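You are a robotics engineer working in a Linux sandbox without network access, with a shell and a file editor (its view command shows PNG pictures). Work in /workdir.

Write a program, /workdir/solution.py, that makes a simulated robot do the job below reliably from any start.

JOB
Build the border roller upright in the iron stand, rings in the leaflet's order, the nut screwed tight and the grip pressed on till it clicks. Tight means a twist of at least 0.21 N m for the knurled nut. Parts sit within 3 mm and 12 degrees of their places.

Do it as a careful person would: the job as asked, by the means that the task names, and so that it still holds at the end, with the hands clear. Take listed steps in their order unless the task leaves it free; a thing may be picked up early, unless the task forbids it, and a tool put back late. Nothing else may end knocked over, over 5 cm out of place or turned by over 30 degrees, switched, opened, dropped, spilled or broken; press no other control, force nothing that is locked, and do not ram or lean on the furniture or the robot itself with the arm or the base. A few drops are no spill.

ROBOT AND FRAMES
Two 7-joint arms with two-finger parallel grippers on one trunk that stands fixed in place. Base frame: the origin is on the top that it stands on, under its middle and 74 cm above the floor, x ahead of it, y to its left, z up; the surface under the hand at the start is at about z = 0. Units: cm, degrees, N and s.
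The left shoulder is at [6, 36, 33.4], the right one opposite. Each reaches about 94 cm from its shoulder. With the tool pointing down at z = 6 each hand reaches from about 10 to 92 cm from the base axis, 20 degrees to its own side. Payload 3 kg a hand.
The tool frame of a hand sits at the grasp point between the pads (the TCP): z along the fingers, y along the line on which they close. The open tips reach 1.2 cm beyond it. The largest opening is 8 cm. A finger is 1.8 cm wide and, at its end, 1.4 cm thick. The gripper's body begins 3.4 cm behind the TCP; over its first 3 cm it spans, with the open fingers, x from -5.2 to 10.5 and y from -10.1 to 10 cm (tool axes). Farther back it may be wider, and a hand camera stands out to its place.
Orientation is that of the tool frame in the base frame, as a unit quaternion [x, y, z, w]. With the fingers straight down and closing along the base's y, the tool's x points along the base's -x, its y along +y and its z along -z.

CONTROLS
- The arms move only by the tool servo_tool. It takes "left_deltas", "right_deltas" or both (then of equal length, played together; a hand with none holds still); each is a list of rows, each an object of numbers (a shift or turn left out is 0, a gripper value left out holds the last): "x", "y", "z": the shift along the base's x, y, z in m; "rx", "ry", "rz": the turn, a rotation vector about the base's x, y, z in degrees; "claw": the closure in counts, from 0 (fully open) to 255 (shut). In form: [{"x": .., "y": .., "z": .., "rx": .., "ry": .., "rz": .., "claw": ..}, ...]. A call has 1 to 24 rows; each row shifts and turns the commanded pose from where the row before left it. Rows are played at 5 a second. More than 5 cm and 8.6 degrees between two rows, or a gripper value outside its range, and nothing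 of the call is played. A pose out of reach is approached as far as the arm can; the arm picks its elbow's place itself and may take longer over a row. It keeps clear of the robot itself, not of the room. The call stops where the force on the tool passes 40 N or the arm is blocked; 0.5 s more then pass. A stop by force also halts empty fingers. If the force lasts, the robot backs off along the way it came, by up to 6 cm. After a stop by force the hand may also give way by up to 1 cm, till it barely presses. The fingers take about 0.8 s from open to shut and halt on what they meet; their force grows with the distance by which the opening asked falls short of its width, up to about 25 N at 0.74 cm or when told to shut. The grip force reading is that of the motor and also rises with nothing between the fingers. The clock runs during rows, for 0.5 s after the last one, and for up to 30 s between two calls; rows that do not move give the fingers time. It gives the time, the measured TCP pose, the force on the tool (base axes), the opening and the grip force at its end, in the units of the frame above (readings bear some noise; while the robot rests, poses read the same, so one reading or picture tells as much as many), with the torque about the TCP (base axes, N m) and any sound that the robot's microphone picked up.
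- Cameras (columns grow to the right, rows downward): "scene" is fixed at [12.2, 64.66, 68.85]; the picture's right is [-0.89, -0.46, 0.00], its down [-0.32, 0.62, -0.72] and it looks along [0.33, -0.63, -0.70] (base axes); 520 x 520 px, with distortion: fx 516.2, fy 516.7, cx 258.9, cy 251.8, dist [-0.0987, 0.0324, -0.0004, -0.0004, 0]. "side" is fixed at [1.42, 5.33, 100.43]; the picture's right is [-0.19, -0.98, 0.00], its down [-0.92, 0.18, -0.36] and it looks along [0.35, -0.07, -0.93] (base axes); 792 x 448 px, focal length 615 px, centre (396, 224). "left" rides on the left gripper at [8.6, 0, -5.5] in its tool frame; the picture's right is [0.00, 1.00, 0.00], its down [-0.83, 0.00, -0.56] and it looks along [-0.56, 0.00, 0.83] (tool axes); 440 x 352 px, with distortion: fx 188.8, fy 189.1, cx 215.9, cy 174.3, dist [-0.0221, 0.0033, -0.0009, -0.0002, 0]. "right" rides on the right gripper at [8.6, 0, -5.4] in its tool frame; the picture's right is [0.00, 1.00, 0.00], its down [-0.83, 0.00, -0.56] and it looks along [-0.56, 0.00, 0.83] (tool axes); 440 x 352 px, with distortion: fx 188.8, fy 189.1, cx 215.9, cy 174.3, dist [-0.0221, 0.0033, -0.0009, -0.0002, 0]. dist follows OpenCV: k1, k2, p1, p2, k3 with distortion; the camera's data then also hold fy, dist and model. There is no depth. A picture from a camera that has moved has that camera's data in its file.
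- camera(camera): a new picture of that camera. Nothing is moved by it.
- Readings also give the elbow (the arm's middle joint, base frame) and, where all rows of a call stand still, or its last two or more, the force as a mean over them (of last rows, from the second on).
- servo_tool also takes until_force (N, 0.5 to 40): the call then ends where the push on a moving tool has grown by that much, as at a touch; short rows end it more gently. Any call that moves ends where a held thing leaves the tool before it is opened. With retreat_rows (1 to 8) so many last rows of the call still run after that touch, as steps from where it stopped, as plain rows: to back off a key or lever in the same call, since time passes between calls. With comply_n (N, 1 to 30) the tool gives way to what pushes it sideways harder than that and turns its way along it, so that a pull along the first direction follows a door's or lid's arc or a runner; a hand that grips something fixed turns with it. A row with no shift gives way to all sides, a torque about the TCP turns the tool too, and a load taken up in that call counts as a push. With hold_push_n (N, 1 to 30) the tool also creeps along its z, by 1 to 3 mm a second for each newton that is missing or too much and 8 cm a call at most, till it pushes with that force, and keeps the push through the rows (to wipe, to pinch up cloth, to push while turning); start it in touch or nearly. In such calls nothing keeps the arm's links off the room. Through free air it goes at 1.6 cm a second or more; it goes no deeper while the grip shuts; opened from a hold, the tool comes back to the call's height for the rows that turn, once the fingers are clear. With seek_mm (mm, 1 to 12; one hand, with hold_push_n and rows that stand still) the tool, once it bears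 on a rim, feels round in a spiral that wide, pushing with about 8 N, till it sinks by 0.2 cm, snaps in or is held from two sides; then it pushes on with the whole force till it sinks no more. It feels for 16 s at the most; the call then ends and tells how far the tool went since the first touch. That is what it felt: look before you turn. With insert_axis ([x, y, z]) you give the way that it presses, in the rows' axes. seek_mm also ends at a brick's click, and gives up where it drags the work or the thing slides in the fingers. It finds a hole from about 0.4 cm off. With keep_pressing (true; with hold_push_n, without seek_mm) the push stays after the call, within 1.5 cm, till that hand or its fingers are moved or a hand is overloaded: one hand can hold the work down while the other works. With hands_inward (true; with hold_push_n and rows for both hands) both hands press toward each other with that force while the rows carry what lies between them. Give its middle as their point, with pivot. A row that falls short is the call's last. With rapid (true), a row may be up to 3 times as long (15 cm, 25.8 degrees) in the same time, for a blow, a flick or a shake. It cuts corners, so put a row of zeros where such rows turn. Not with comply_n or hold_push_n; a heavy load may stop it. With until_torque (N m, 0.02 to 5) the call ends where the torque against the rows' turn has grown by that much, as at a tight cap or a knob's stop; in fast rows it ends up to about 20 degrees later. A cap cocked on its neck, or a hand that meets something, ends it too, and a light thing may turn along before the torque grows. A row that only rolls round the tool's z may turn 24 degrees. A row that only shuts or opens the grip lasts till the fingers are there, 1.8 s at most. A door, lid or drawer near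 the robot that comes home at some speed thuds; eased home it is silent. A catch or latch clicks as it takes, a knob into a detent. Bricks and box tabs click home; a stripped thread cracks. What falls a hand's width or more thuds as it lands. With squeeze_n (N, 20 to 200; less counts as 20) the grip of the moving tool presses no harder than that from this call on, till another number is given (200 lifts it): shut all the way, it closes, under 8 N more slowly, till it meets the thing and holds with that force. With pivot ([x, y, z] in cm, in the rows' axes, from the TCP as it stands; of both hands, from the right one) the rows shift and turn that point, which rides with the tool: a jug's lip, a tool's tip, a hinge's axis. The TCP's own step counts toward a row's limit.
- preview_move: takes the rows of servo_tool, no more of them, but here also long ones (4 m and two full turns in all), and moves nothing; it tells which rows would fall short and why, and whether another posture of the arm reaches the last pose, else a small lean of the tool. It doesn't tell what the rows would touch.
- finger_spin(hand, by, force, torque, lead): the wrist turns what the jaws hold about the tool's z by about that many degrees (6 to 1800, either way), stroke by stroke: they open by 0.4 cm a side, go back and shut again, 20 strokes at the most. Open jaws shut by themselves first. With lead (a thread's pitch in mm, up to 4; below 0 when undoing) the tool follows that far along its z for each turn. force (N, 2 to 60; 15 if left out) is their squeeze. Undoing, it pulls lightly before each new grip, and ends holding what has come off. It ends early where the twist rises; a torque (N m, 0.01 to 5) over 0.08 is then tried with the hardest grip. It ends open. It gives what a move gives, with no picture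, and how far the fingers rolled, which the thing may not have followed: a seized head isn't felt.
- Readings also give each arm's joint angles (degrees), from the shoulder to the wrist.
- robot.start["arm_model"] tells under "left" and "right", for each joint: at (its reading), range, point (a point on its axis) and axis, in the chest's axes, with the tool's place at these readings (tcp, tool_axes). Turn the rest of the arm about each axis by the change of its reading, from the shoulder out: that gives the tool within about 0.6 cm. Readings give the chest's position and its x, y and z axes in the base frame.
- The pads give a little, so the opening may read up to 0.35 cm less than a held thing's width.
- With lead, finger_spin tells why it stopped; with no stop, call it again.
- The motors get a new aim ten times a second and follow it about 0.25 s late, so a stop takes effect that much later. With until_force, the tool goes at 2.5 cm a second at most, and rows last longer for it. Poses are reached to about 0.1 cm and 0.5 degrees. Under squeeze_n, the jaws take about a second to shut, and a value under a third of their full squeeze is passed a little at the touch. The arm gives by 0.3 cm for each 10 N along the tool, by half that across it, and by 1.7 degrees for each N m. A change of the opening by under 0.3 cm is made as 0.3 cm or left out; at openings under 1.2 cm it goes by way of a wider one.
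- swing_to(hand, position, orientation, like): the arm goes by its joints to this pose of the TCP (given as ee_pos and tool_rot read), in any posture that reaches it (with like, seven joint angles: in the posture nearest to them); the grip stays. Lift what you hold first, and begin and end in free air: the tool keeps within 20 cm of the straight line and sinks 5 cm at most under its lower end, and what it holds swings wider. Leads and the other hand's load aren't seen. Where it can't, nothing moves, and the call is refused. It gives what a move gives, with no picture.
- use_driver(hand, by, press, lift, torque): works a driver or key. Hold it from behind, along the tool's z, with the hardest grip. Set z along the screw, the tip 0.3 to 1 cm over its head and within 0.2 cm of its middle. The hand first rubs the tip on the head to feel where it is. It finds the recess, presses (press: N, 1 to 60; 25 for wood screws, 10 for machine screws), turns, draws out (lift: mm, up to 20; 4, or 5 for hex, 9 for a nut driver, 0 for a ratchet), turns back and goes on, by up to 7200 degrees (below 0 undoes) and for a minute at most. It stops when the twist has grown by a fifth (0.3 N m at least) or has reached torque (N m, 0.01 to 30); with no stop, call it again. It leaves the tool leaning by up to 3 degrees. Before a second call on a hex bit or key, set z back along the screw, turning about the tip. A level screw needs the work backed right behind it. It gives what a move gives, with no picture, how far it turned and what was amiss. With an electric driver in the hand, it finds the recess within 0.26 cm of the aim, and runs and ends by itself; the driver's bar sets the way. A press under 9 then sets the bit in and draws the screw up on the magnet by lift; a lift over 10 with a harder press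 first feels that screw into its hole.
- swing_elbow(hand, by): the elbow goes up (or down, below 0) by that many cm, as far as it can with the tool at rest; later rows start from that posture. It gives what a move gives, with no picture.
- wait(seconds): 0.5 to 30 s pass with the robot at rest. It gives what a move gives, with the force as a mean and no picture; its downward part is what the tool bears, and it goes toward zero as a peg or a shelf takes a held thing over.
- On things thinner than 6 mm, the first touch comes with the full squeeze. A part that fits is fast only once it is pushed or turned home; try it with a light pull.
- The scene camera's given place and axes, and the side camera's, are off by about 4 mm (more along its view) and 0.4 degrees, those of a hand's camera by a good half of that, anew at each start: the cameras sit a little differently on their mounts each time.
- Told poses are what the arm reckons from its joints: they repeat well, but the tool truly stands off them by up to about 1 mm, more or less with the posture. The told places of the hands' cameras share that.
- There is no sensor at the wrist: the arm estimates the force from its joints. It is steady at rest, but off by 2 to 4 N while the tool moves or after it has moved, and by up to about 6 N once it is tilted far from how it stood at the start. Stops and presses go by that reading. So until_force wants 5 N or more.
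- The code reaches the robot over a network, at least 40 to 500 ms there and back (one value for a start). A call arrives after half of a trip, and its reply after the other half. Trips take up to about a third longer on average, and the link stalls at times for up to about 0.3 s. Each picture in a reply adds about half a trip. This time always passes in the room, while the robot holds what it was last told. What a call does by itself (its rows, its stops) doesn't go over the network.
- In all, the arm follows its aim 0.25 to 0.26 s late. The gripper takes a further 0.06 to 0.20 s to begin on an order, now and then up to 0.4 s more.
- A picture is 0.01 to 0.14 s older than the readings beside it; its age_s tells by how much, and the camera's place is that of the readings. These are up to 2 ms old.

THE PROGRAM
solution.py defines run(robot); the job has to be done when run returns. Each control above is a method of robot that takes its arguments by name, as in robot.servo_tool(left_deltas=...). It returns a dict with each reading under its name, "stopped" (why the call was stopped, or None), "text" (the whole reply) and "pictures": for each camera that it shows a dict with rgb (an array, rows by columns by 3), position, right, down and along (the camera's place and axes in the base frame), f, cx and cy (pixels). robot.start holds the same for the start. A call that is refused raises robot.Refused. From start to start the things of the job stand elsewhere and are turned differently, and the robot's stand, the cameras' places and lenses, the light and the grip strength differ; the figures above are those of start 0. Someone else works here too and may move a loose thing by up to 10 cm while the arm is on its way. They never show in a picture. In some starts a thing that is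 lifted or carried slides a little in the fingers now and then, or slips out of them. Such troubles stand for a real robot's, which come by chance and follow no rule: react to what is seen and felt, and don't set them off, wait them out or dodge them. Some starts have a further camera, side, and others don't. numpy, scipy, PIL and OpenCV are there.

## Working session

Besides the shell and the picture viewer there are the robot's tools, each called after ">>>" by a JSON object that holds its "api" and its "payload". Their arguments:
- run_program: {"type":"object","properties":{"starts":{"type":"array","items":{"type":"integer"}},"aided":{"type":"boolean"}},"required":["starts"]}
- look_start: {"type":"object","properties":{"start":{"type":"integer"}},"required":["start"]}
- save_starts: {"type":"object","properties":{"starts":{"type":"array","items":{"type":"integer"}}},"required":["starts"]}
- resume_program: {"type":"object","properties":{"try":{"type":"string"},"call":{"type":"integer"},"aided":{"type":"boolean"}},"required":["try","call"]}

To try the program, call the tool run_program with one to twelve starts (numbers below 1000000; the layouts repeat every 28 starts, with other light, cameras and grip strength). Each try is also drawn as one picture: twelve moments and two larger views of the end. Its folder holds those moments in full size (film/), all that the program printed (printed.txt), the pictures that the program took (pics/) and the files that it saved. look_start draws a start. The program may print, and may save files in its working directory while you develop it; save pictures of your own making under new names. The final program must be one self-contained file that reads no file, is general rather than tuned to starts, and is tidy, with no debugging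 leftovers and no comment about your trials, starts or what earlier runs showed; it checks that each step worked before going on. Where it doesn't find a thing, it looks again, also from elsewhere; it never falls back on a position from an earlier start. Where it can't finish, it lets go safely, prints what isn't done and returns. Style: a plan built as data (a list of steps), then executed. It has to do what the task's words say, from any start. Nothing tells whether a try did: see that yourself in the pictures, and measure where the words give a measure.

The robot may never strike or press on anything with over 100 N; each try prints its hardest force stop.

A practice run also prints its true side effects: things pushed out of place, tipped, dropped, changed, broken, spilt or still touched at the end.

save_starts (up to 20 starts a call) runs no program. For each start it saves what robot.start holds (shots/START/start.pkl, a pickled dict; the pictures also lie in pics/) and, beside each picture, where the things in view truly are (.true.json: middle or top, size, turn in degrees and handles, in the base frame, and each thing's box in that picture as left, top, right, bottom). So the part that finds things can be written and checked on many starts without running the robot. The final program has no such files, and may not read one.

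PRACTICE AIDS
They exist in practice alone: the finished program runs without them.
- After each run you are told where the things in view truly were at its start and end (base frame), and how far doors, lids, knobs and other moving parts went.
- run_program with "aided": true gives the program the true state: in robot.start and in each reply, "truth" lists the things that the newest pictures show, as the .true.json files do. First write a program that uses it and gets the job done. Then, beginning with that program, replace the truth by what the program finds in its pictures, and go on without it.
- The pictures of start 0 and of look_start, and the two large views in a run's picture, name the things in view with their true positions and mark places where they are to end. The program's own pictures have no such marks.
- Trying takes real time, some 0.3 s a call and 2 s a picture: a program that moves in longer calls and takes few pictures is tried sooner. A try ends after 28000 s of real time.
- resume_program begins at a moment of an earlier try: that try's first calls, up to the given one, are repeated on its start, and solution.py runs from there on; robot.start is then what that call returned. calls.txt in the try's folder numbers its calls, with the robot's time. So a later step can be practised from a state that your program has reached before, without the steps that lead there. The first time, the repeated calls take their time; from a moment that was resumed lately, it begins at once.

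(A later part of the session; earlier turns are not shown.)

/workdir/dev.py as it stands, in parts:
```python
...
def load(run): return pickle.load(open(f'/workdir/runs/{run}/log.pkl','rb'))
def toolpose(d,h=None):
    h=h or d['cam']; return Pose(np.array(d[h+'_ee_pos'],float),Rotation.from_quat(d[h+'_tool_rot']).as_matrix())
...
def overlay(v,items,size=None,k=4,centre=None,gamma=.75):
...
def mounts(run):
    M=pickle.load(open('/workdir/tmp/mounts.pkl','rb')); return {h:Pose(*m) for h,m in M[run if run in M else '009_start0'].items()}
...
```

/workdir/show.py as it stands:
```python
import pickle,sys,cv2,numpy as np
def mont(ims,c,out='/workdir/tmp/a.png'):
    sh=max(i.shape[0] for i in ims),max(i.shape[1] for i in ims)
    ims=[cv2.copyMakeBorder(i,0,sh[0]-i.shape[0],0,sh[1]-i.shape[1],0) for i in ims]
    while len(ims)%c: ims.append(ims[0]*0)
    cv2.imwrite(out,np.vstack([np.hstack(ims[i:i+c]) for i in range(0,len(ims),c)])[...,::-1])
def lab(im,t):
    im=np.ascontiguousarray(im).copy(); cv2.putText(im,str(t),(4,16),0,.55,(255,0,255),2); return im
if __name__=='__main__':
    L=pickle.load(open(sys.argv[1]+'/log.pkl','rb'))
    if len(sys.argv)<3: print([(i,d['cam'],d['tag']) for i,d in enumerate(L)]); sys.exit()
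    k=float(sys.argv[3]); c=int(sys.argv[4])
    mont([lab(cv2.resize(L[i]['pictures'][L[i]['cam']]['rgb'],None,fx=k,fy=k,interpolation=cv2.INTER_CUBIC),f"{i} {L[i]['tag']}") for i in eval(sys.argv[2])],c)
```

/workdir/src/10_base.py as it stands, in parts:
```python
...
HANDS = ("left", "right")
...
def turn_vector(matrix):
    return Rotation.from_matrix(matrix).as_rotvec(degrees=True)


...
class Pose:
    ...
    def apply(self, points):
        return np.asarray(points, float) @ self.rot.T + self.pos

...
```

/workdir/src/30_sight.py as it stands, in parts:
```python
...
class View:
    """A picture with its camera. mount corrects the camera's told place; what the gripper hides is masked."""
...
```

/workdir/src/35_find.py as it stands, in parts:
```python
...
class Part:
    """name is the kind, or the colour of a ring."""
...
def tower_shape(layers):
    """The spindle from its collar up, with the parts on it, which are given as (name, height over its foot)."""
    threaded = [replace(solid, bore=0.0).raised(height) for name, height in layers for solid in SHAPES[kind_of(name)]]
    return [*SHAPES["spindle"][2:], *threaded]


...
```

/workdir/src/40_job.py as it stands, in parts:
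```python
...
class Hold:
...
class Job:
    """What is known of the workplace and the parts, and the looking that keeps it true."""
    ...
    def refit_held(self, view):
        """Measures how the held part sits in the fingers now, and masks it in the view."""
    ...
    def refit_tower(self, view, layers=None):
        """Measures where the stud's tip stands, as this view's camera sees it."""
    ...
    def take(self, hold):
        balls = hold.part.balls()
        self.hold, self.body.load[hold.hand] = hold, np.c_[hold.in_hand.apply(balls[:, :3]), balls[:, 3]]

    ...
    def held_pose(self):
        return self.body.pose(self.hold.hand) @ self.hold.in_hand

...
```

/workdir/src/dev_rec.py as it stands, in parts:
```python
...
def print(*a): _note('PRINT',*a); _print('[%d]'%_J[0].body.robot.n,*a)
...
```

View /workdir/runs/021_start0/film.png

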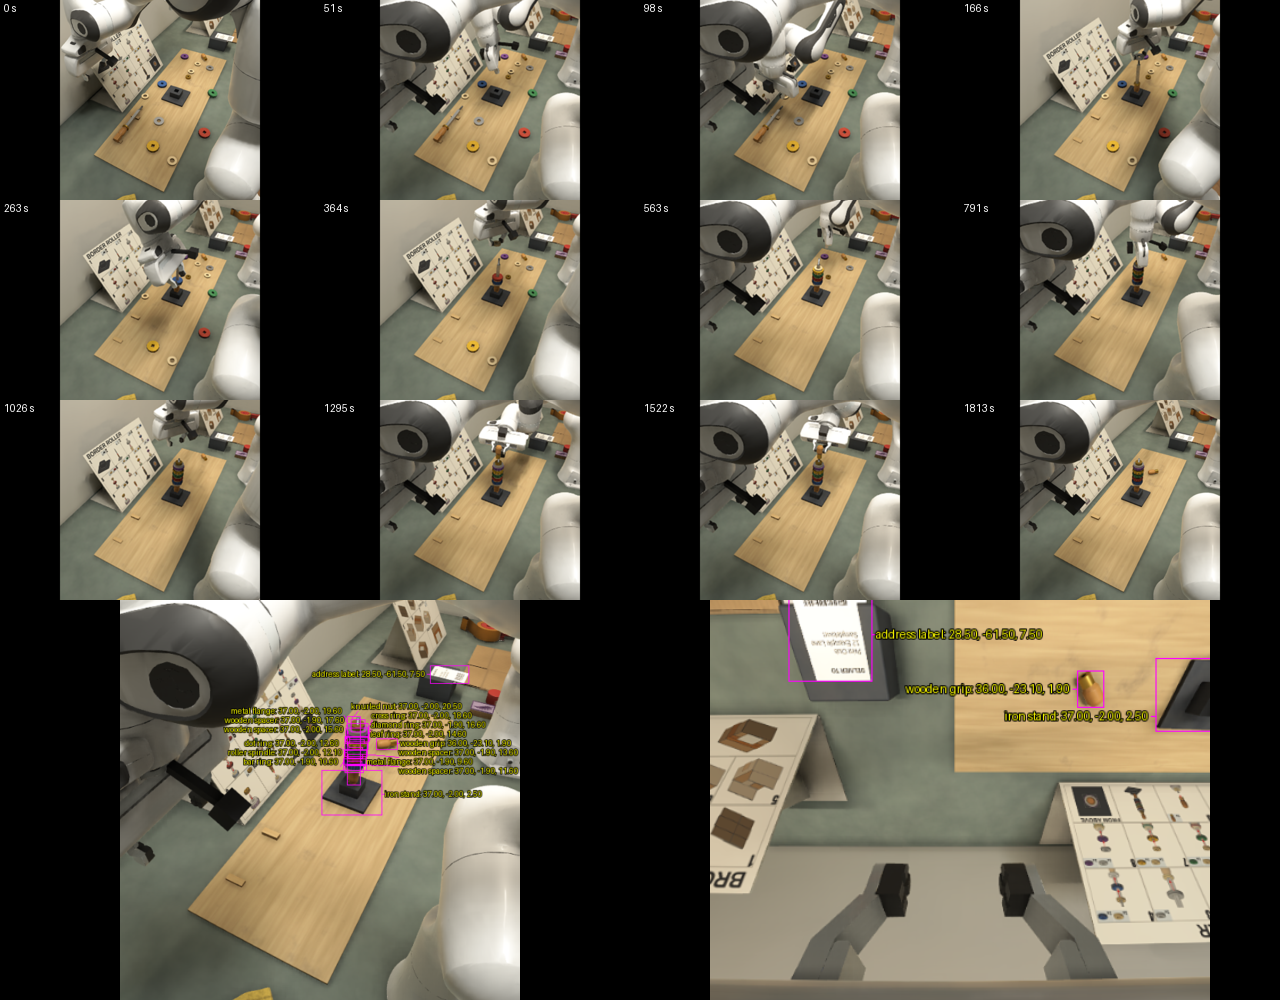

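```bash
cd /workdir && grep -n "" runs/021_start0/notes.txt | sed -n '121,400p' | grep -v -E "judge|fit_held|fit_tower|grasp " | cut -c1-260 | sed -n '1,150p'
```

```text
123:  loose green [ 21.67 -11.84   1.56] tilt 11 err [0.27 0.06 0.46] yaw 56.0 tilt 12
125:  loose green [ 21.64 -11.84   1.39] tilt 11 err [0.24 0.06 0.29] yaw 56.0 tilt 12
127:  held [-0.67  0.03  1.59] [ 0.   -0.01 -1.  ] tilt 1.1 yaw 180 err [ 0.26 -0.16  0.05] yaw 180.0 tilt 2
129:  tower [37.12 -2.01  1.6 ] err [ 0.12 -0.01 -0.  ] yaw 90.0 tilt 0
131:  held [-0.63  0.04  1.57] [ 0.   -0.01 -1.  ] tilt 0.4 yaw 180 err [ 0.28 -0.11  0.  ] yaw 180.0 tilt 2
132:   [228] thread/put_on_stud/feel/play [] stopped in row 20 (left hand): touch's lin [0.6, -0.9, 0.1]
133:  lowered to 17.77 of 17.70 [0.6, -0.9, 0.1]
134:  seat green 0.18 score 0.75 err [ 0.12 -0.01  0.18] yaw -180.0 tilt 0
135:STEP thread spacer 3 call 233 clock 424 cpu 33 real 384
140:  loose spacer [24.36 30.58  1.  ] tilt 0 err [ 0.16 -0.02  0.  ] yaw -148.0 tilt 0
142:  loose spacer [24.37 30.56  1.  ] tilt 0 err [ 0.17 -0.04 -0.  ] yaw -148.0 tilt 0
144:  held [-0.83  0.06  1.19] [ 0.61 -0.   -0.8 ] tilt 2.2 yaw -0 err [ 0.13 -0.07  0.24] yaw -148.0 tilt 0
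146:  tower [37.2  -2.05  1.6 ] err [ 0.2  -0.05 -0.  ] yaw 90.0 tilt 0
148:  held [-0.73  0.1   1.14] [ 0.59 -0.   -0.8 ] tilt 0.5 yaw -0 err [ 0.06 -0.02  0.32] yaw -148.0 tilt 2
149:  lowered to 16.72 of 16.60 [-0.5, -1.1, 3.3]
150:  seat spacer 0.06 score 0.71 err [ 0.1  -0.05  0.06] yaw -148.0 tilt 0
151:STEP thread ring 4 call 256 clock 463 cpu 35 real 421
154:  loose yellow [33.16 28.45  1.2 ] tilt 0 err [-0.24 -0.05 -0.  ] yaw -77.0 tilt 0
156:  loose yellow [33.17 28.48  1.2 ] tilt 0 err [-0.23 -0.02 -0.  ] yaw -77.0 tilt 0
158:  held [-0.26  0.11  1.32] [ 0.03 -0.   -1.  ] tilt 1.6 yaw -0 err [-0.02  0.09  0.01] yaw -90.0 tilt 1
160:  tower [36.94 -1.96  1.6 ] err [-0.06  0.04 -0.  ] yaw 90.0 tilt 0
162:  held [-0.34  0.1   1.37] [ 0.03 -0.   -1.  ] tilt 0.2 yaw -0 err [-0.03  0.14 -0.06] yaw -91.0 tilt 1
163:  lowered to 17.72 of 17.70 [-0.9, -1.3, 1.2]
164:  seat yellow -0.06 score 0.78 err [-0.06  0.04  0.04] yaw -90.0 tilt 0
165:STEP thread spacer 4 call 281 clock 508 cpu 36 real 465
168:  loose spacer [ 36.56 -32.65   1.  ] tilt 0 err [0.06 0.05 0.  ] yaw -91.0 tilt 0
170:  loose spacer [ 36.63 -32.71   1.  ] tilt 0 err [ 0.13 -0.01  0.  ] yaw -91.0 tilt 0
172:  held [0.43 0.04 1.27] [-0.3  -0.   -0.95] tilt 0.6 yaw -0 err [ 0.12 -0.01  0.11] yaw -91.0 tilt 0
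174:  tower [37.11 -2.03  1.6 ] err [ 0.11 -0.03 -0.  ] yaw 90.0 tilt 0
176:  held [0.44 0.05 1.25] [-0.31  0.   -0.95] tilt 0.4 yaw -0 err [ 0.03 -0.01  0.12] yaw -91.0 tilt 1
177:  lowered to 16.51 of 16.60 [-0.1, -0.9, 0.7]
178:  seat spacer 0.04 score 0.71 err [ 0.11 -0.03  0.14] yaw -91.0 tilt 0
179:STEP thread ring 5 call 308 clock 553 cpu 38 real 510
182:  loose purple [ 46.12 -36.33   1.2 ] tilt 0 err [-0.18 -0.03  0.  ] yaw 79.0 tilt 0
184:  loose purple [ 46.13 -36.28   1.2 ] tilt 0 err [-0.17  0.02  0.  ] yaw 79.0 tilt 0
186:  held [-0.08  0.1   1.34] [ 0.02 -0.   -1.  ] tilt 1.4 yaw 90 err [-0.11  0.07  0.03] yaw 89.0 tilt 0
188:  tower [36.89 -1.98  1.6 ] err [-0.11  0.02 -0.  ] yaw 90.0 tilt 0
190:  held [-0.09  0.13  1.32] [ 0.02  0.   -1.  ] tilt 0.2 yaw 90 err [-0.12  0.13 -0.01] yaw 89.0 tilt 1
191:  lowered to 17.74 of 17.70 [1.3, -0.5, 0.8]
192:  seat purple -0.03 score 0.80 err [-0.11  0.02  0.07] yaw 89.0 tilt 0
193:STEP thread the upper flange call 331 clock 592 cpu 39 real 555
196:  loose flange [ 29.   -32.18   1.  ] tilt 0 err [0.1  0.02 0.  ] yaw -122.0 tilt 0
198:  loose flange [ 28.97 -32.18   1.  ] tilt 0 err [0.07 0.02 0.  ] yaw -122.0 tilt 0
200:  held [-0.    0.06  1.11] [ 0.02  0.   -1.  ] tilt 1.2 yaw -0 err [ 0.11 -0.08  0.21] yaw -122.0 tilt 0
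202:  tower [37.18 -2.06  1.6 ] err [ 0.18 -0.06 -0.  ] yaw 90.0 tilt 0
204:  held [0.07 0.07 1.02] [ 0.02  0.   -1.  ] tilt 0.5 yaw -0 err [0.02 0.   0.22] yaw -122.0 tilt 2
205:  lowered to 17.79 of 17.75 [1.2, -0.2, 1.6]
206:  seat flange 0.07 score 0.67 err [ 0.08 -0.06  0.17] yaw -122.0 tilt 0
207:STEP set the nut on the stud call 354 clock 635 cpu 40 real 598
210:  loose nut [ 37.01 -18.31   1.1 ] tilt 0 err [ 0.01  0.09 -0.  ] yaw -1.0 tilt 0
212:  loose nut [ 36.94 -18.34   1.1 ] tilt 0 err [-0.06  0.06 -0.  ] yaw -1.0 tilt 0
214:  held [-0.13  0.07  1.44] [-0.01  0.01 -1.  ] tilt 0.3 yaw -0 err [-0.07  0.08 -0.03] yaw -1.0 tilt 0
216:  tower [36.98 -1.97  1.6 ] err [-0.02  0.03 -0.  ] yaw 90.0 tilt 0
218:  held [-0.17  0.11  1.43] [-0.01  0.01 -1.  ] tilt 0.3 yaw -0 err [-0.    0.17 -0.03] yaw -1.0 tilt 0
219:   [372] thread/put_on_stud/feel/play [] stopped in row 15 (right hand): touch's li [0.5, -1.5, 1.6]
220:  lowered to 19.11 of 18.55 [0.5, -1.5, 1.6]
221:  seat nut 0.71 score 0.75 err [-0.02  0.03  0.01] yaw -1.0 tilt 0
222:STEP screw the nut tight call 377 clock 671 cpu 41 real 636
224:  tower [36.98 -1.93  1.6 ] err [-0.02  0.07 -0.  ] yaw 90.0 tilt 0
225:   [385] tighten_nut/feel/play [] stopped in row 3 (right hand): touch's lin [0.2, -1.6, 2.2]
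226:   [392] tighten_nut [] the twist at the wrist rose to the torque asked for [-1.2, -1.1, 0.0]
227:   [395] tighten_nut [] the twist at the wrist rose to the torque asked for [-0.5, -1.9, 1.8]
228:   [399] tighten_nut [] the twist at the wrist rose to the torque asked for [-0.9, -3.5, 1.9]
229:   [405] tighten_nut [] the twist at the wrist rose to the torque asked for [-1.0, -2.2, 0.2]
230:  seat nut -0.10 score 0.80 err [-0.02  0.07 -0.1 ] yaw -45.0 tilt 0
231:PRINT Trying to screw the nut tight: the nut is not tight on the flange.
233:  parts 1 of 1 [('grip', 0.66)] stand [37.15 -1.98  0.6 ]
235:  tower [37.14 -2.    1.6 ] err [ 0.14 -0.    0.  ] yaw 88.0 tilt 0
236:   [436] tighten_nut/feel/play [] stopped in row 3 (left hand): touch's line [-1.3, -1.5, 1.6]
237:   [437] tighten_nut [] the twist at the wrist rose to the torque asked for [-1.7, -0.5, 2.8]
238:   [439] tighten_nut [] the twist at the wrist rose to the torque asked for [-1.3, -0.2, 0.0]
239:   [441] tighten_nut [] the twist at the wrist rose to the torque asked for [-1.6, -0.6, 0.5]
240:   [446] tighten_nut [] the twist at the wrist rose to the torque asked for [-0.8, -0.8, -0.4]
241:   [447] tighten_nut [] it turns too hard, or the strokes slip, at about 0.33 N m [-1.5, -0.8, 0.5]
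242:  seat nut 0.04 score 0.76 err [ 0.14 -0.    0.04] yaw -41.0 tilt 0
243:STEP set the grip on the stud call 452 clock 1206 cpu 46 real 1934
246:  loose grip [ 35.09 -40.58   1.95] tilt 86 err [-0.01  0.02  0.05] yaw 129.0 tilt 90
248:  loose grip [ 35.11 -40.59   1.88] tilt 85 err [ 0.01  0.01 -0.02] yaw 129.0 tilt 90
250:  held [3.45 0.1  1.18] [-0.96 -0.01 -0.27] tilt 4.4 yaw 99 err [-0.11  0.08  0.02] yaw -81.0 tilt 5
252:  tower [36.98 -2.18  1.6 ] err [-0.02 -0.18  0.  ] yaw 89.0 tilt 0
254:  held [3.46 0.1  1.19] [-0.97 -0.   -0.26] tilt 0.6 yaw 99 err [-0.07  0.16  0.03] yaw -81.0 tilt 1
255:   [470] mount_grip/put_on_stud/feel/play [] stopped in row 5 (right hand): touch's lin [0.1, -0.6, 2.6]
257:  held [3.46 0.08 1.19] [-0.97 -0.   -0.26] tilt 0.3 yaw 99 err [-0.08  0.12 -0.01] yaw -81.0 tilt 0
259:  tower [36.98 -2.16  1.6 ] err [-0.02 -0.16  0.  ] yaw 89.0 tilt 0
261:  held [3.42 0.07 1.24] [-0.97 -0.   -0.26] tilt 0.4 yaw 99 err [-0.06  0.14 -0.06] yaw -81.0 tilt 1
262:   [480] mount_grip/put_on_stud/feel/play [] stopped in row 5 (right hand): touch's lin [-0.4, -0.1, 2.7]
264:  held [3.43 0.08 1.22] [-0.96 -0.01 -0.26] tilt 0.2 yaw 99 err [-0.04  0.15  0.  ] yaw -81.0 tilt 0
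266:  tower [37.19 -2.13  1.6 ] err [ 0.09 -0.23  0.  ] yaw 89.0 tilt 1
268:  held [3.42 0.09 1.23] [-0.96 -0.01 -0.26] tilt 0.2 yaw 100 err [-0.07  0.15 -0.03] yaw -81.0 tilt 0
269:   [491] mount_grip/put_on_stud/feel/play [] stopped in row 5 (right hand): touch's lin [-0.7, -0.6, 1.6]
270:PRINT Trying to set the grip on the stud: the grip doesn't go onto the stud.
272:  held [3.36 0.09 1.2 ] [-0.96 -0.   -0.27] tilt 84.8 yaw 40 err [ 0.02  0.12 -0.15] yaw -142.0 tilt 85
273:   [497] empty_hands/lay_down/feel/play [] stopped in row 19 (right hand): touch's li [0.5, -3.5, 1.2]
275:  parts 1 of 1 [('grip', 0.64)] stand [37.17 -1.95  0.6 ]
278:  loose grip [ 37.66 -22.43   1.94] tilt 87 err [-0.04  0.07  0.04] yaw 130.0 tilt 90
280:  loose grip [ 37.64 -22.4    1.95] tilt 86 err [-0.06  0.1   0.05] yaw 130.0 tilt 90
282:  held [2.88 0.11 2.35] [-0.87 -0.01 -0.5 ] tilt 3.9 yaw 98 err [-0.1   0.29  0.01] yaw -87.0 tilt 4
284:  tower [37.14 -2.06  1.6 ] err [ 0.04 -0.16  0.  ] yaw 89.0 tilt 1
286:  held [2.96 0.1  2.3 ] [-0.87 -0.01 -0.49] tilt 0.4 yaw 98 err [-0.11  0.21 -0.04] yaw -87.0 tilt 1
287:   [531] mount_grip/put_on_stud/feel/play [] stopped in row 6 (right hand): touch's lin [-0.7, 0.0, 2.5]
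289:  held [2.94 0.1  2.32] [-0.87 -0.01 -0.5 ] tilt 0.6 yaw 98 err [-0.12  0.26 -0.04] yaw -87.0 tilt 1
291:  tower [36.99 -2.14  1.6 ] err [-0.01 -0.14  0.  ] yaw 89.0 tilt 0
293:  held [2.95 0.08 2.29] [-0.87 -0.   -0.49] tilt 0.7 yaw 98 err [-0.14  0.28 -0.03] yaw -87.0 tilt 0
294:   [541] mount_grip/put_on_stud/feel/play [] stopped in row 6 (right hand): touch's lin [-0.7, -1.3, 1.8]
296:  held [2.91 0.1  2.3 ] [-0.87 -0.   -0.49] tilt 0.6 yaw 99 err [-0.15  0.26  0.01] yaw -87.0 tilt 1
298:  tower [36.99 -2.15  1.6 ] err [-0.01 -0.15  0.  ] yaw 89.0 tilt 0
300:  held [2.94 0.09 2.27] [-0.87  0.   -0.49] tilt 0.3 yaw 99 err [-0.12  0.27 -0.01] yaw -87.0 tilt 1
301:   [552] mount_grip/put_on_stud/feel/play [] stopped in row 6 (right hand): touch's lin [0.3, -0.8, 2.3]
302:PRINT Trying to set the grip on the stud: the grip doesn't go onto the stud.
304:  held [2.78 0.12 2.3 ] [-0.81  0.   -0.58] tilt 80.0 yaw 40 err [-0.03  0.13 -0.1 ] yaw 168.0 tilt 85
305:   [558] empty_hands/lay_down/feel/play [] stopped in row 20 (right hand): touch's li [0.2, -1.5, 1.0]
307:  parts 1 of 1 [('grip', 0.67)] stand [37.16 -1.97  0.6 ]
310:  loose grip [ 35.22 -22.3    1.96] tilt 88 err [0.02 0.   0.06] yaw 131.0 tilt 90
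312:  loose grip [ 35.2  -22.27   1.95] tilt 86 err [-0.    0.03  0.05] yaw 131.0 tilt 90
314:  held [2.9  0.06 2.44] [-0.87 -0.   -0.49] tilt 4.9 yaw 98 err [-0.07  0.32 -0.01] yaw -113.0 tilt 4
316:  tower [36.99 -2.14  1.6 ] err [-0.01 -0.14  0.  ] yaw 89.0 tilt 0
318:  held [2.95 0.12 2.41] [-0.87 -0.01 -0.49] tilt 0.5 yaw 98 err [-0.11  0.22 -0.05] yaw -113.0 tilt 1
319:   [596] mount_grip/put_on_stud/feel/play [] stopped in row 6 (right hand): touch's lin [-0.6, 0.7, 1.8]
321:  held [2.92 0.07 2.43] [-0.87 -0.   -0.49] tilt 0.6 yaw 98 err [-0.09  0.21 -0.04] yaw -113.0 tilt 1
323:  tower [37.   -2.17  1.6 ] err [-0.   -0.17  0.  ] yaw 89.0 tilt 0
325:  held [2.94 0.08 2.41] [-0.87  0.   -0.49] tilt 0.8 yaw 98 err [-0.11  0.28 -0.02] yaw -113.0 tilt 1
326:   [606] mount_grip/put_on_stud/feel/play [] stopped in row 6 (right hand): touch's lin [0.9, -1.7, 2.0]
328:  held [2.9  0.08 2.43] [-0.86 -0.   -0.5 ] tilt 1.0 yaw 98 err [-0.12  0.19 -0.02] yaw -113.0 tilt 1
330:  tower [36.99 -2.15  1.6 ] err [-0.01 -0.15  0.  ] yaw 89.0 tilt 0
332:  held [2.94 0.09 2.42] [-0.87 -0.   -0.49] tilt 0.8 yaw 99 err [-0.09  0.23 -0.06] yaw -113.0 tilt 0
333:   [614] mount_grip/put_on_stud/feel/play [] stopped in row 6 (right hand): touch's lin [-1.1, -0.3, 3.4]
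334:PRINT Trying to set the grip on the stud: the grip doesn't go onto the stud.
336:  held [2.74 0.08 2.42] [-0.82  0.01 -0.58] tilt 80.3 yaw 43 err [-0.    0.14  0.01] yaw 139.0 tilt 86
337:   [620] empty_hands/lay_down/feel/play [] stopped in row 19 (right hand): touch's li [0.2, -1.9, 0.9]
339:  parts 1 of 1 [('grip', 0.67)] stand [37.15 -1.95  0.6 ]
342:  loose grip [ 35.86 -22.9    1.98] tilt 87 err [-0.04  0.    0.08] yaw 131.0 tilt 90
344:  loose grip [ 35.89 -22.85   1.99] tilt 86 err [-0.01  0.05  0.09] yaw 131.0 tilt 90
346:  held [2.85 0.12 2.33] [-0.87 -0.01 -0.5 ] tilt 3.8 yaw 98 err [-0.16  0.26  0.03] yaw -98.0 tilt 4
348:  tower [36.99 -2.16  1.6 ] err [-0.01 -0.16  0.  ] yaw 89.0 tilt 0
350:  held [2.91 0.11 2.29] [-0.87 -0.01 -0.49] tilt 0.7 yaw 99 err [-0.13  0.25 -0.06] yaw -97.0 tilt 0
351:   [655] mount_grip/put_on_stud/feel/play [] stopped in row 5 (right hand): touch's lin [-1.8, -0.6, 2.6]
353:  held [2.91 0.12 2.27] [-0.87 -0.01 -0.49] tilt 0.2 yaw 99 err [-0.09  0.27 -0.  ] yaw -97.0 tilt 1
355:  tower [36.98 -2.15  1.6 ] err [-0.02 -0.15  0.  ] yaw 89.0 tilt 0
357:  held [2.93 0.11 2.27] [-0.87 -0.   -0.49] tilt 0.4 yaw 99 err [-0.15  0.2   0.01] yaw -97.0 tilt 1
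358:   [665] mount_grip/put_on_stud/feel/play [] stopped in row 6 (right hand): touch's lin [-0.3, -2.0, 1.3]
360:  held [2.91 0.11 2.31] [-0.87 -0.   -0.49] tilt 0.2 yaw 99 err [-0.09  0.24 -0.05] yaw -97.0 tilt 0
362:  tower [36.99 -2.16  1.6 ] err [-0.01 -0.16  0.  ] yaw 89.0 tilt 0
364:  held [2.91 0.13 2.26] [-0.87 -0.01 -0.49] tilt 0.1 yaw 98 err [-0.15  0.19 -0.02] yaw -97.0 tilt 1
365:   [676] mount_grip/put_on_stud/feel/play [] stopped in row 6 (right hand): touch's lin [-0.3, -0.2, 0.1]
366:PRINT Trying to set the grip on the stud: the grip doesn't go onto the stud.
368:  held [2.74 0.1  2.29] [-0.82  0.   -0.58] tilt 80.4 yaw 41 err [-0.05  0.17 -0.03] yaw 147.0 tilt 86
369:   [682] empty_hands/lay_down/feel/play [] stopped in row 19 (right hand): touch's li [-0.8, -2.6, 1.7]
371:  parts 1 of 1 [('grip', 0.66)] stand [37.12 -1.96  0.6 ]
374:  loose grip [ 35.55 -22.72   1.98] tilt 88 err [-0.05  0.08  0.08] yaw 132.0 tilt 90
376:  loose grip [ 35.55 -22.69   1.97] tilt 86 err [-0.05  0.11  0.07] yaw 132.0 tilt 90
```

```bash
cd /workdir && python3 - <<'E'
import pickle,numpy as np
C=pickle.load(open('runs/021_start0/calls.pkl','rb'))
for n,name,k,r,tag in C:
    if 380<=n<=449 and 'tighten' in tag and 'travel' not in tag:
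        h=k.get('hand') or ([a for a in k if a.endswith('deltas')] or ['right_'])[0].split('_')[0]
        t={x['name']:(x['centre'],x['yaw']) for x in r.get('truth') or [] if x['name'] in('knurled nut','iron stand','roller spindle')}
        print(n,name,{a:b for a,b in k.items() if 'deltas' not in a},r.get('clock'),r.get(h+'_ee_pos'),r.get(h+'_width'),r.get(h+'_moment'),r.get('fingers rolled'),r.get('strokes'),(r.get('stopped') or '')[:30],t if name=='finger_spin' else '')
print([c for c in C if c[0]==392][0][3]['text'])
E
```

```text
380 camera {'camera': 'right'} None None None None None None  
381 servo_tool {} 676.6 [36.94, -1.96, 24.78] 4.59 [0.07, -0.09, 0.09] None None  
382 servo_tool {} 677.5 [37.0, -1.9, 24.62] 4.59 [0.08, -0.18, 0.06] None None  
383 servo_tool {'until_force': 6.0} 680.1 [37.05, -1.88, 22.24] 4.59 [0.01, -0.02, 0.15] None None  
384 servo_tool {} 681.9 [37.06, -1.89, 22.24] 2.91 [0.02, -0.01, 0.15] None None  
385 servo_tool {'until_force': 5.0} 683.1 [37.06, -1.89, 22.24] 2.91 [0.07, -0.07, 0.14] None None stopped in row 3 (right hand): 
386 finger_spin {'hand': 'right', 'by': 720, 'force': 25, 'torque': 0.3, 'lead': 1.25} 736.4 [37.04, -1.92, 21.92] 4.53 [0.09, -0.18, 0.13] 720.0 6  {'iron stand': ([37.0, -2.0, 2.5], -90.0), 'roller spindle': ([37.0, -2.0, 12.1], 88.0), 'knurled nut': ([37.0, -2.0, 21.0], -1.0)}
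387 servo_tool {} 737.2 [37.06, -1.9, 21.93] 4.53 [0.13, -0.12, 0.12] None None  
388 finger_spin {'hand': 'right', 'by': 720, 'force': 25, 'torque': 0.3, 'lead': 1.25} 790.8 [36.97, -1.92, 21.63] 4.53 [0.22, -0.02, 0.02] 720.0 6  {'iron stand': ([37.0, -2.0, 2.5], -90.0), 'roller spindle': ([37.0, -2.0, 12.1], 88.0), 'knurled nut': ([37.0, -2.0, 20.7], 0.0)}
389 servo_tool {} 791.7 [36.98, -1.94, 21.62] 4.53 [0.13, -0.01, 0.06] None None  
390 finger_spin {'hand': 'right', 'by': 720, 'force': 25, 'torque': 0.3, 'lead': 1.25} 844.8 [36.97, -1.98, 21.22] 4.53 [-0.2, -0.09, 0.18] 720.0 6  {'iron stand': ([37.0, -2.0, 2.5], -90.0), 'roller spindle': ([37.0, -2.0, 12.1], 88.0), 'knurled nut': ([37.0, -2.0, 20.5], 1.0)}
391 servo_tool {} 845.7 [36.96, -1.99, 21.43] 4.53 [-0.12, -0.07, 0.13] None None  
392 finger_spin {'hand': 'right', 'by': 720, 'force': 25, 'torque': 0.3, 'lead': 1.25} 860.9 [36.94, -1.91, 21.38] 4.59 [-0.1, -0.12, 0.13] 39.0 2 the twist at the wrist rose to {'iron stand': ([37.0, -2.0, 2.5], -90.0), 'roller spindle': ([37.0, -2.0, 12.1], 89.0), 'knurled nut': ([37.0, -2.0, 20.5], -19.0)}
393 finger_spin {'hand': 'right', 'by': 200, 'force': 25, 'torque': 0.35, 'lead': 1.25} 882.6 [36.97, -1.96, 21.29] 4.43 [0.05, -0.05, 0.1] 200.0 2  {'iron stand': ([37.0, -2.0, 2.5], -90.0), 'roller spindle': ([37.0, -2.0, 12.1], 87.0), 'knurled nut': ([37.0, -2.0, 20.5], -26.0)}
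394 servo_tool {} 883.5 [36.96, -1.95, 21.39] 4.43 [-0.01, -0.07, 0.1] None None  
395 finger_spin {'hand': 'right', 'by': 720, 'force': 25, 'torque': 0.3, 'lead': 1.25} 907.6 [37.01, -1.92, 21.32] 4.59 [0.06, -0.11, 0.09] 38.0 2 the twist at the wrist rose to {'iron stand': ([37.0, -2.0, 2.5], -90.0), 'roller spindle': ([37.0, -2.0, 12.1], 90.0), 'knurled nut': ([37.0, -2.0, 20.5], -22.0)}
396 servo_tool {} 908.4 [36.98, -1.94, 21.43] 4.59 [0.08, -0.14, 0.08] None None  
397 finger_spin {'hand': 'right', 'by': 200, 'force': 25, 'torque': 0.35, 'lead': 1.25} 919.0 [37.09, -1.86, 21.35] 4.43 [-0.05, -0.04, 0.16] 200.0 2  {'iron stand': ([37.0, -2.0, 2.5], -90.0), 'roller spindle': ([37.0, -2.0, 12.1], 87.0), 'knurled nut': ([37.0, -2.0, 20.5], -26.0)}
398 servo_tool {} 919.9 [36.93, -1.96, 21.47] 4.43 [0.09, -0.02, 0.12] None None  
399 finger_spin {'hand': 'right', 'by': 720, 'force': 25, 'torque': 0.3, 'lead': 1.25} 948.6 [37.04, -1.97, 21.37] 4.53 [0.27, 0.03, 0.09] 85.0 3 the twist at the wrist rose to {'iron stand': ([37.0, -2.0, 2.5], -90.0), 'roller spindle': ([37.0, -2.0, 12.1], 92.0), 'knurled nut': ([37.0, -2.0, 20.5], -36.0)}
400 servo_tool {} 949.5 [37.04, -1.97, 21.37] 4.53 [0.28, 0.05, 0.1] None None  
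401 servo_tool {} 950.4 [36.87, -1.91, 21.48] 4.53 [0.27, 0.05, 0.08] None None  
402 servo_tool {} 951.2 [37.02, -1.95, 21.46] 4.53 [0.17, -0.03, 0.12] None None  
403 finger_spin {'hand': 'right', 'by': 200, 'force': 25, 'torque': 0.35, 'lead': 1.25} 973.4 [37.17, -1.89, 21.4] 4.53 [0.04, 0.0, 0.24] 200.0 3  {'iron stand': ([37.0, -2.0, 2.5], -91.0), 'roller spindle': ([37.0, -2.0, 12.1], 87.0), 'knurled nut': ([37.0, -2.0, 20.5], -46.0)}
404 servo_tool {} 974.3 [37.0, -1.85, 21.41] 4.53 [0.08, 0.04, 0.22] None None  
405 finger_spin {'hand': 'right', 'by': 720, 'force': 25, 'torque': 0.3, 'lead': 1.25} 989.8 [37.09, -1.89, 21.37] 4.53 [0.09, -0.05, 0.0] 38.0 2 the twist at the wrist rose to {'iron stand': ([37.0, -2.0, 2.5], -91.0), 'roller spindle': ([37.0, -2.0, 12.1], 88.0), 'knurled nut': ([37.0, -2.0, 20.5], -45.0)}
406 servo_tool {} 990.6 [37.09, -1.89, 21.37] 4.53 [0.09, -0.05, 0.0] None None  
407 servo_tool {} 991.5 [36.99, -1.96, 21.47] 4.53 [0.02, 0.18, 0.02] None None  
408 servo_tool {} 992.5 [37.0, -1.95, 21.47] 4.53 [0.02, 0.18, 0.02] None None  
409 servo_tool {} 994.0 [36.95, -1.88, 26.5] 4.53 [0.16, -0.06, 0.01] None None  
410 servo_tool {} 995.8 [36.96, -1.88, 26.49] 8.0 [0.17, -0.06, 0.02] None None  
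412 camera {'camera': 'right'} None None None None None None  
428 servo_tool {} 1023.2 [30.05, 15.99, 27.57] 4.59 [0.11, 0.19, -0.16] None None  
430 camera {'camera': 'left'} None None None None None None  
431 servo_tool {} 1027.4 [37.11, -1.99, 24.73] 4.59 [0.22, 0.13, -0.05] None None  
432 servo_tool {} 1028.3 [37.15, -1.99, 24.64] 4.59 [0.04, 0.07, -0.11] None None  
433 servo_tool {} 1029.1 [37.14, -1.98, 24.63] 4.59 [0.05, 0.07, -0.11] None None  
434 servo_tool {'until_force': 6.0} 1032.2 [37.15, -2.03, 21.54] 4.59 [0.26, 0.17, 0.02] None None  
435 servo_tool {} 1033.7 [37.15, -2.03, 21.54] 2.94 [0.29, 0.16, 0.0] None None  
436 servo_tool {'until_force': 5.0} 1035.0 [37.17, -2.06, 21.54] 2.94 [0.26, 0.08, -0.01] None None stopped in row 3 (left hand):  
437 finger_spin {'hand': 'left', 'by': 720, 'force': 25, 'torque': 0.3, 'lead': 1.25} 1047.6 [37.19, -2.06, 21.52] 4.59 [0.01, -0.08, 0.03] 8.0 2 the twist at the wrist rose to {'iron stand': ([37.0, -2.0, 2.5], -91.0), 'roller spindle': ([37.0, -2.0, 12.1], 88.0), 'knurled nut': ([37.0, -2.0, 20.5], -45.0)}
438 finger_spin {'hand': 'left', 'by': 200, 'force': 25, 'torque': 0.35, 'lead': 1.25} 1066.5 [37.07, -2.04, 21.47] 4.43 [0.05, 0.19, 0.07] 200.0 3  {'iron stand': ([37.0, -2.0, 2.5], -91.0), 'roller spindle': ([37.0, -2.0, 12.1], 87.0), 'knurled nut': ([37.0, -2.0, 20.5], -46.0)}
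439 finger_spin {'hand': 'left', 'by': 720, 'force': 25, 'torque': 0.3, 'lead': 1.25} 1082.5 [37.14, -1.95, 21.46] 4.53 [-0.02, 0.1, -0.01] 44.0 2 the twist at the wrist rose to {'iron stand': ([37.0, -2.0, 2.5], -91.0), 'roller spindle': ([37.0, -2.0, 12.1], 89.0), 'knurled nut': ([37.0, -2.0, 20.5], -44.0)}
440 finger_spin {'hand': 'left', 'by': 200, 'force': 25, 'torque': 0.35, 'lead': 1.25} 1103.8 [37.06, -2.0, 21.41] 4.59 [0.12, -0.04, 0.16] 200.0 3  {'iron stand': ([37.0, -2.0, 2.5], -91.0), 'roller spindle': ([37.0, -2.0, 12.1], 87.0), 'knurled nut': ([37.0, -2.0, 20.5], -47.0)}
441 finger_spin {'hand': 'left', 'by': 720, 'force': 25, 'torque': 0.3, 'lead': 1.25} 1131.8 [37.06, -2.01, 21.37] 4.5 [0.04, -0.12, 0.05] 153.0 4 the twist at the wrist rose to {'iron stand': ([37.0, -2.0, 2.5], -91.0), 'roller spindle': ([37.0, -2.0, 12.1], 88.0), 'knurled nut': ([37.0, -2.0, 20.5], -46.0)}
442 servo_tool {} 1132.6 [37.06, -2.01, 21.37] 4.5 [0.06, -0.12, 0.04] None None  
443 servo_tool {} 1133.5 [37.17, -1.98, 21.45] 4.5 [-0.01, -0.11, -0.03] None None  
444 finger_spin {'hand': 'left', 'by': 200, 'force': 25, 'torque': 0.35, 'lead': 1.25} 1153.3 [37.01, -1.93, 21.38] 4.53 [0.12, 0.14, -0.03] 200.0 3  {'iron stand': ([37.0, -2.0, 2.5], -91.0), 'roller spindle': ([37.0, -2.0, 12.1], 87.0), 'knurled nut': ([37.0, -2.0, 20.5], -47.0)}
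445 servo_tool {} 1154.2 [37.1, -1.95, 21.44] 4.53 [0.09, 0.03, -0.09] None None  
446 finger_spin {'hand': 'left', 'by': 720, 'force': 25, 'torque': 0.3, 'lead': 1.25} 1169.3 [37.09, -1.93, 21.43] 4.5 [-0.03, 0.0, -0.14] 29.0 2 the twist at the wrist rose to {'iron stand': ([37.0, -2.0, 2.5], -91.0), 'roller spindle': ([37.0, -1.9, 12.1], 89.0), 'knurled nut': ([37.0, -1.9, 20.5], -44.0)}
447 finger_spin {'hand': 'left', 'by': 200, 'force': 25, 'torque': 0.35, 'lead': 1.25} 1199.6 [37.03, -1.93, 21.29] 4.5 [0.12, -0.03, 0.01] 96.0 4 it turns too hard, or the stro {'iron stand': ([37.0, -2.0, 2.5], -91.0), 'roller spindle': ([37.0, -2.0, 12.1], 89.0), 'knurled nut': ([37.0, -2.0, 20.5], -41.0)}
448 servo_tool {} 1200.7 [37.03, -1.93, 21.29] 4.5 [0.1, -0.02, 0.01] None None  
449 servo_tool {} 1202.1 [36.99, -1.93, 26.31] 4.5 [0.35, 0.13, -0.07] None None  
clock: 860.9
left_ee_pos: [39.97, 45.99, 36.05]
left_tool_rot: [0.003, 1.0, -0.001, 0.0]
left_force: [0.4, -0.6, -1.2]
left_mean force: [0.54, -0.62, -1.23]
left_moment: [0.14, 0.19, 0.03]
left_width: 8.0
left_finger_force: 0.0
left_joint angles: [-22.9, -36.4, 5.7, 148.6, 3.7, 67.7, -20.1]
left_elbow: [-4.9, 30.49, 63.7]
right_ee_pos: [36.94, -1.91, 21.38]
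right_tool_rot: [0.213, 0.977, 0.0, 0.0]
right_force: [-1.2, -1.1, 0.0]
right_mean force: [-1.15, -1.22, -0.02]
right_moment: [-0.1, -0.12, 0.13]
right_width: 4.59
right_finger_force: 0.0
right_joint angles: [-8.7, -8.2, 56.9, 143.2, 10.3, 41.8, 64.9]
right_elbow: [6.99, -29.19, 65.31]
chest position: [0.01, 0.02, 33.4]
chest axes: [[1.0, 0.0, 0.0], [0.0, 1.0, 0.0], [0.0, 0.0, 1.0]]
fingers rolled: 39.0
strokes: 2
stopped: the twist at the wrist rose to the torque asked for
```

```bash
cd /workdir && cat >> dev.py <<'E'
def unplain(o):
    if isinstance(o,tuple) and o and isinstance(o[0],str):
        if o[0]=='Pose': return Pose(o[1],o[2])
        if o[0]=='Part': return Part(o[1],o[2],unplain(o[3]),o[4])
        if o[0]=='Hold': return Hold(o[1],unplain(o[2]),unplain(o[3]))
    if isinstance(o,dict): return {k:unplain(v) for k,v in o.items()}
    if isinstance(o,list): return [unplain(v) for v in o]
    return o
class _R: pass
def jobof(d,run):
    r=_R(); r.start=pickle.load(open(f'/workdir/runs/{run}/start.pkl','rb')); j=Job(r); s=unplain(d['job'])
    j.body.room.leaflet=s.pop('leaflet'); vars(j).update(s); j.body.state.update({k:v for k,v in d.items() if k!='job'})
    if j.board: j.body.room.board=j.board.pos[:2]
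    if j.hold: j.take(j.hold)
    return j
def viewof(d,mount=None):
    h=d['cam']; s=unplain(d['job']); return View(d['pictures'][h],mount or s['mounts'][h],toolpose(d),d[h+'_width'],s['whites'][h])
def listing(L): print('\n'.join('%d [%d] %s %s %s'%(i,d['call'],d['cam'],d['tag'],d['job']['hold'][2][2] if d['job']['hold'] else '') for i,d in enumerate(L)))
E
python3 - <<'E'
from dev import *
R='021_start0'; L=load(R)
print([(i,d['call'],d['tag'][-24:]) for i,d in enumerate(L) if 330<d['call']<545 and 'find' not in d['tag']])
s=unplain(L[-1]['job'])
for h in HANDS: print(h,s['mounts'][h].pos,turn_vector(s['mounts'][h].rot))
print(mounts('009_start0'))
E
```

```text
[(79, 331, 'asure_top_part/side_view'), (80, 337, 'thread/fetch/pick_up'), (81, 339, 'thread/fetch/pick_up'), (82, 344, 'thread/put_on_stud'), (83, 346, 'thread/put_on_stud'), (84, 354, 'asure_top_part/side_view'), (85, 358, 'thread/fetch/pick_up'), (86, 360, 'thread/fetch/pick_up'), (87, 365, 'thread/put_on_stud'), (88, 367, 'thread/put_on_stud'), (89, 377, 'asure_top_part/side_view'), (90, 380, 'hten_nut/reach_down_axis'), (91, 412, 'asure_top_part/side_view'), (98, 430, 'hten_nut/reach_down_axis'), (99, 452, 'asure_top_part/side_view'), (100, 456, 'mount_grip/fetch/pick_up'), (101, 458, 'mount_grip/fetch/pick_up'), (102, 464, 'mount_grip/put_on_stud'), (103, 466, 'mount_grip/put_on_stud'), (104, 473, 'mount_grip/put_on_stud'), (105, 475, 'mount_grip/put_on_stud'), (106, 484, 'mount_grip/put_on_stud'), (107, 486, 'mount_grip/put_on_stud'), (108, 496, 'empty_hands/lay_down'), (115, 519, 'mount_grip/fetch/pick_up'), (116, 521, 'mount_grip/fetch/pick_up'), (117, 527, 'mount_grip/put_on_stud'), (118, 529, 'mount_grip/put_on_stud'), (119, 534, 'mount_grip/put_on_stud'), (120, 536, 'mount_grip/put_on_stud')]
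left [ 0.1  -0.02  0.13] [ 0.11 -0.09 -0.07]
right [-0.01 -0.2  -0.19] [ 0.05  0.21 -0.24]
{'left': Pose(pos=array([ 0.13, -0.06,  0.27]), rot=array([[ 1.,  0., -0.],
       [-0.,  1., -0.],
       [ 0.,  0.,  1.]])), 'right': Pose(pos=array([-0.03, -0.19, -0.12]), rot=array([[ 1.,  0.,  0.],
       [-0.,  1., -0.],
       [-0.,  0.,  1.]]))}
```

```bash
cd /workdir && python3 - <<'E'
from dev import *
R='021_start0'; L=load(R); ims=[]
for i in (87,88,82,102,117,118):
    d=L[i]; j=jobof(d,R); v=viewof(d); j.refit_held(v); v2=viewof(d)
    if i not in(88,118): j.refit_tower(v)
    c=(j.held_pose().pos+j.tower.apply(21*Z))/2
    a=overlay(v2,[(j.hold.part.shape,j.held_pose())],(520,680),4,c); b=overlay(v,[(tower_shape(j.layers),j.tower)],(520,680),4,c)
    ims.append(np.maximum(a,b))
mont(ims,3)
E
```

```text
(no output)
```

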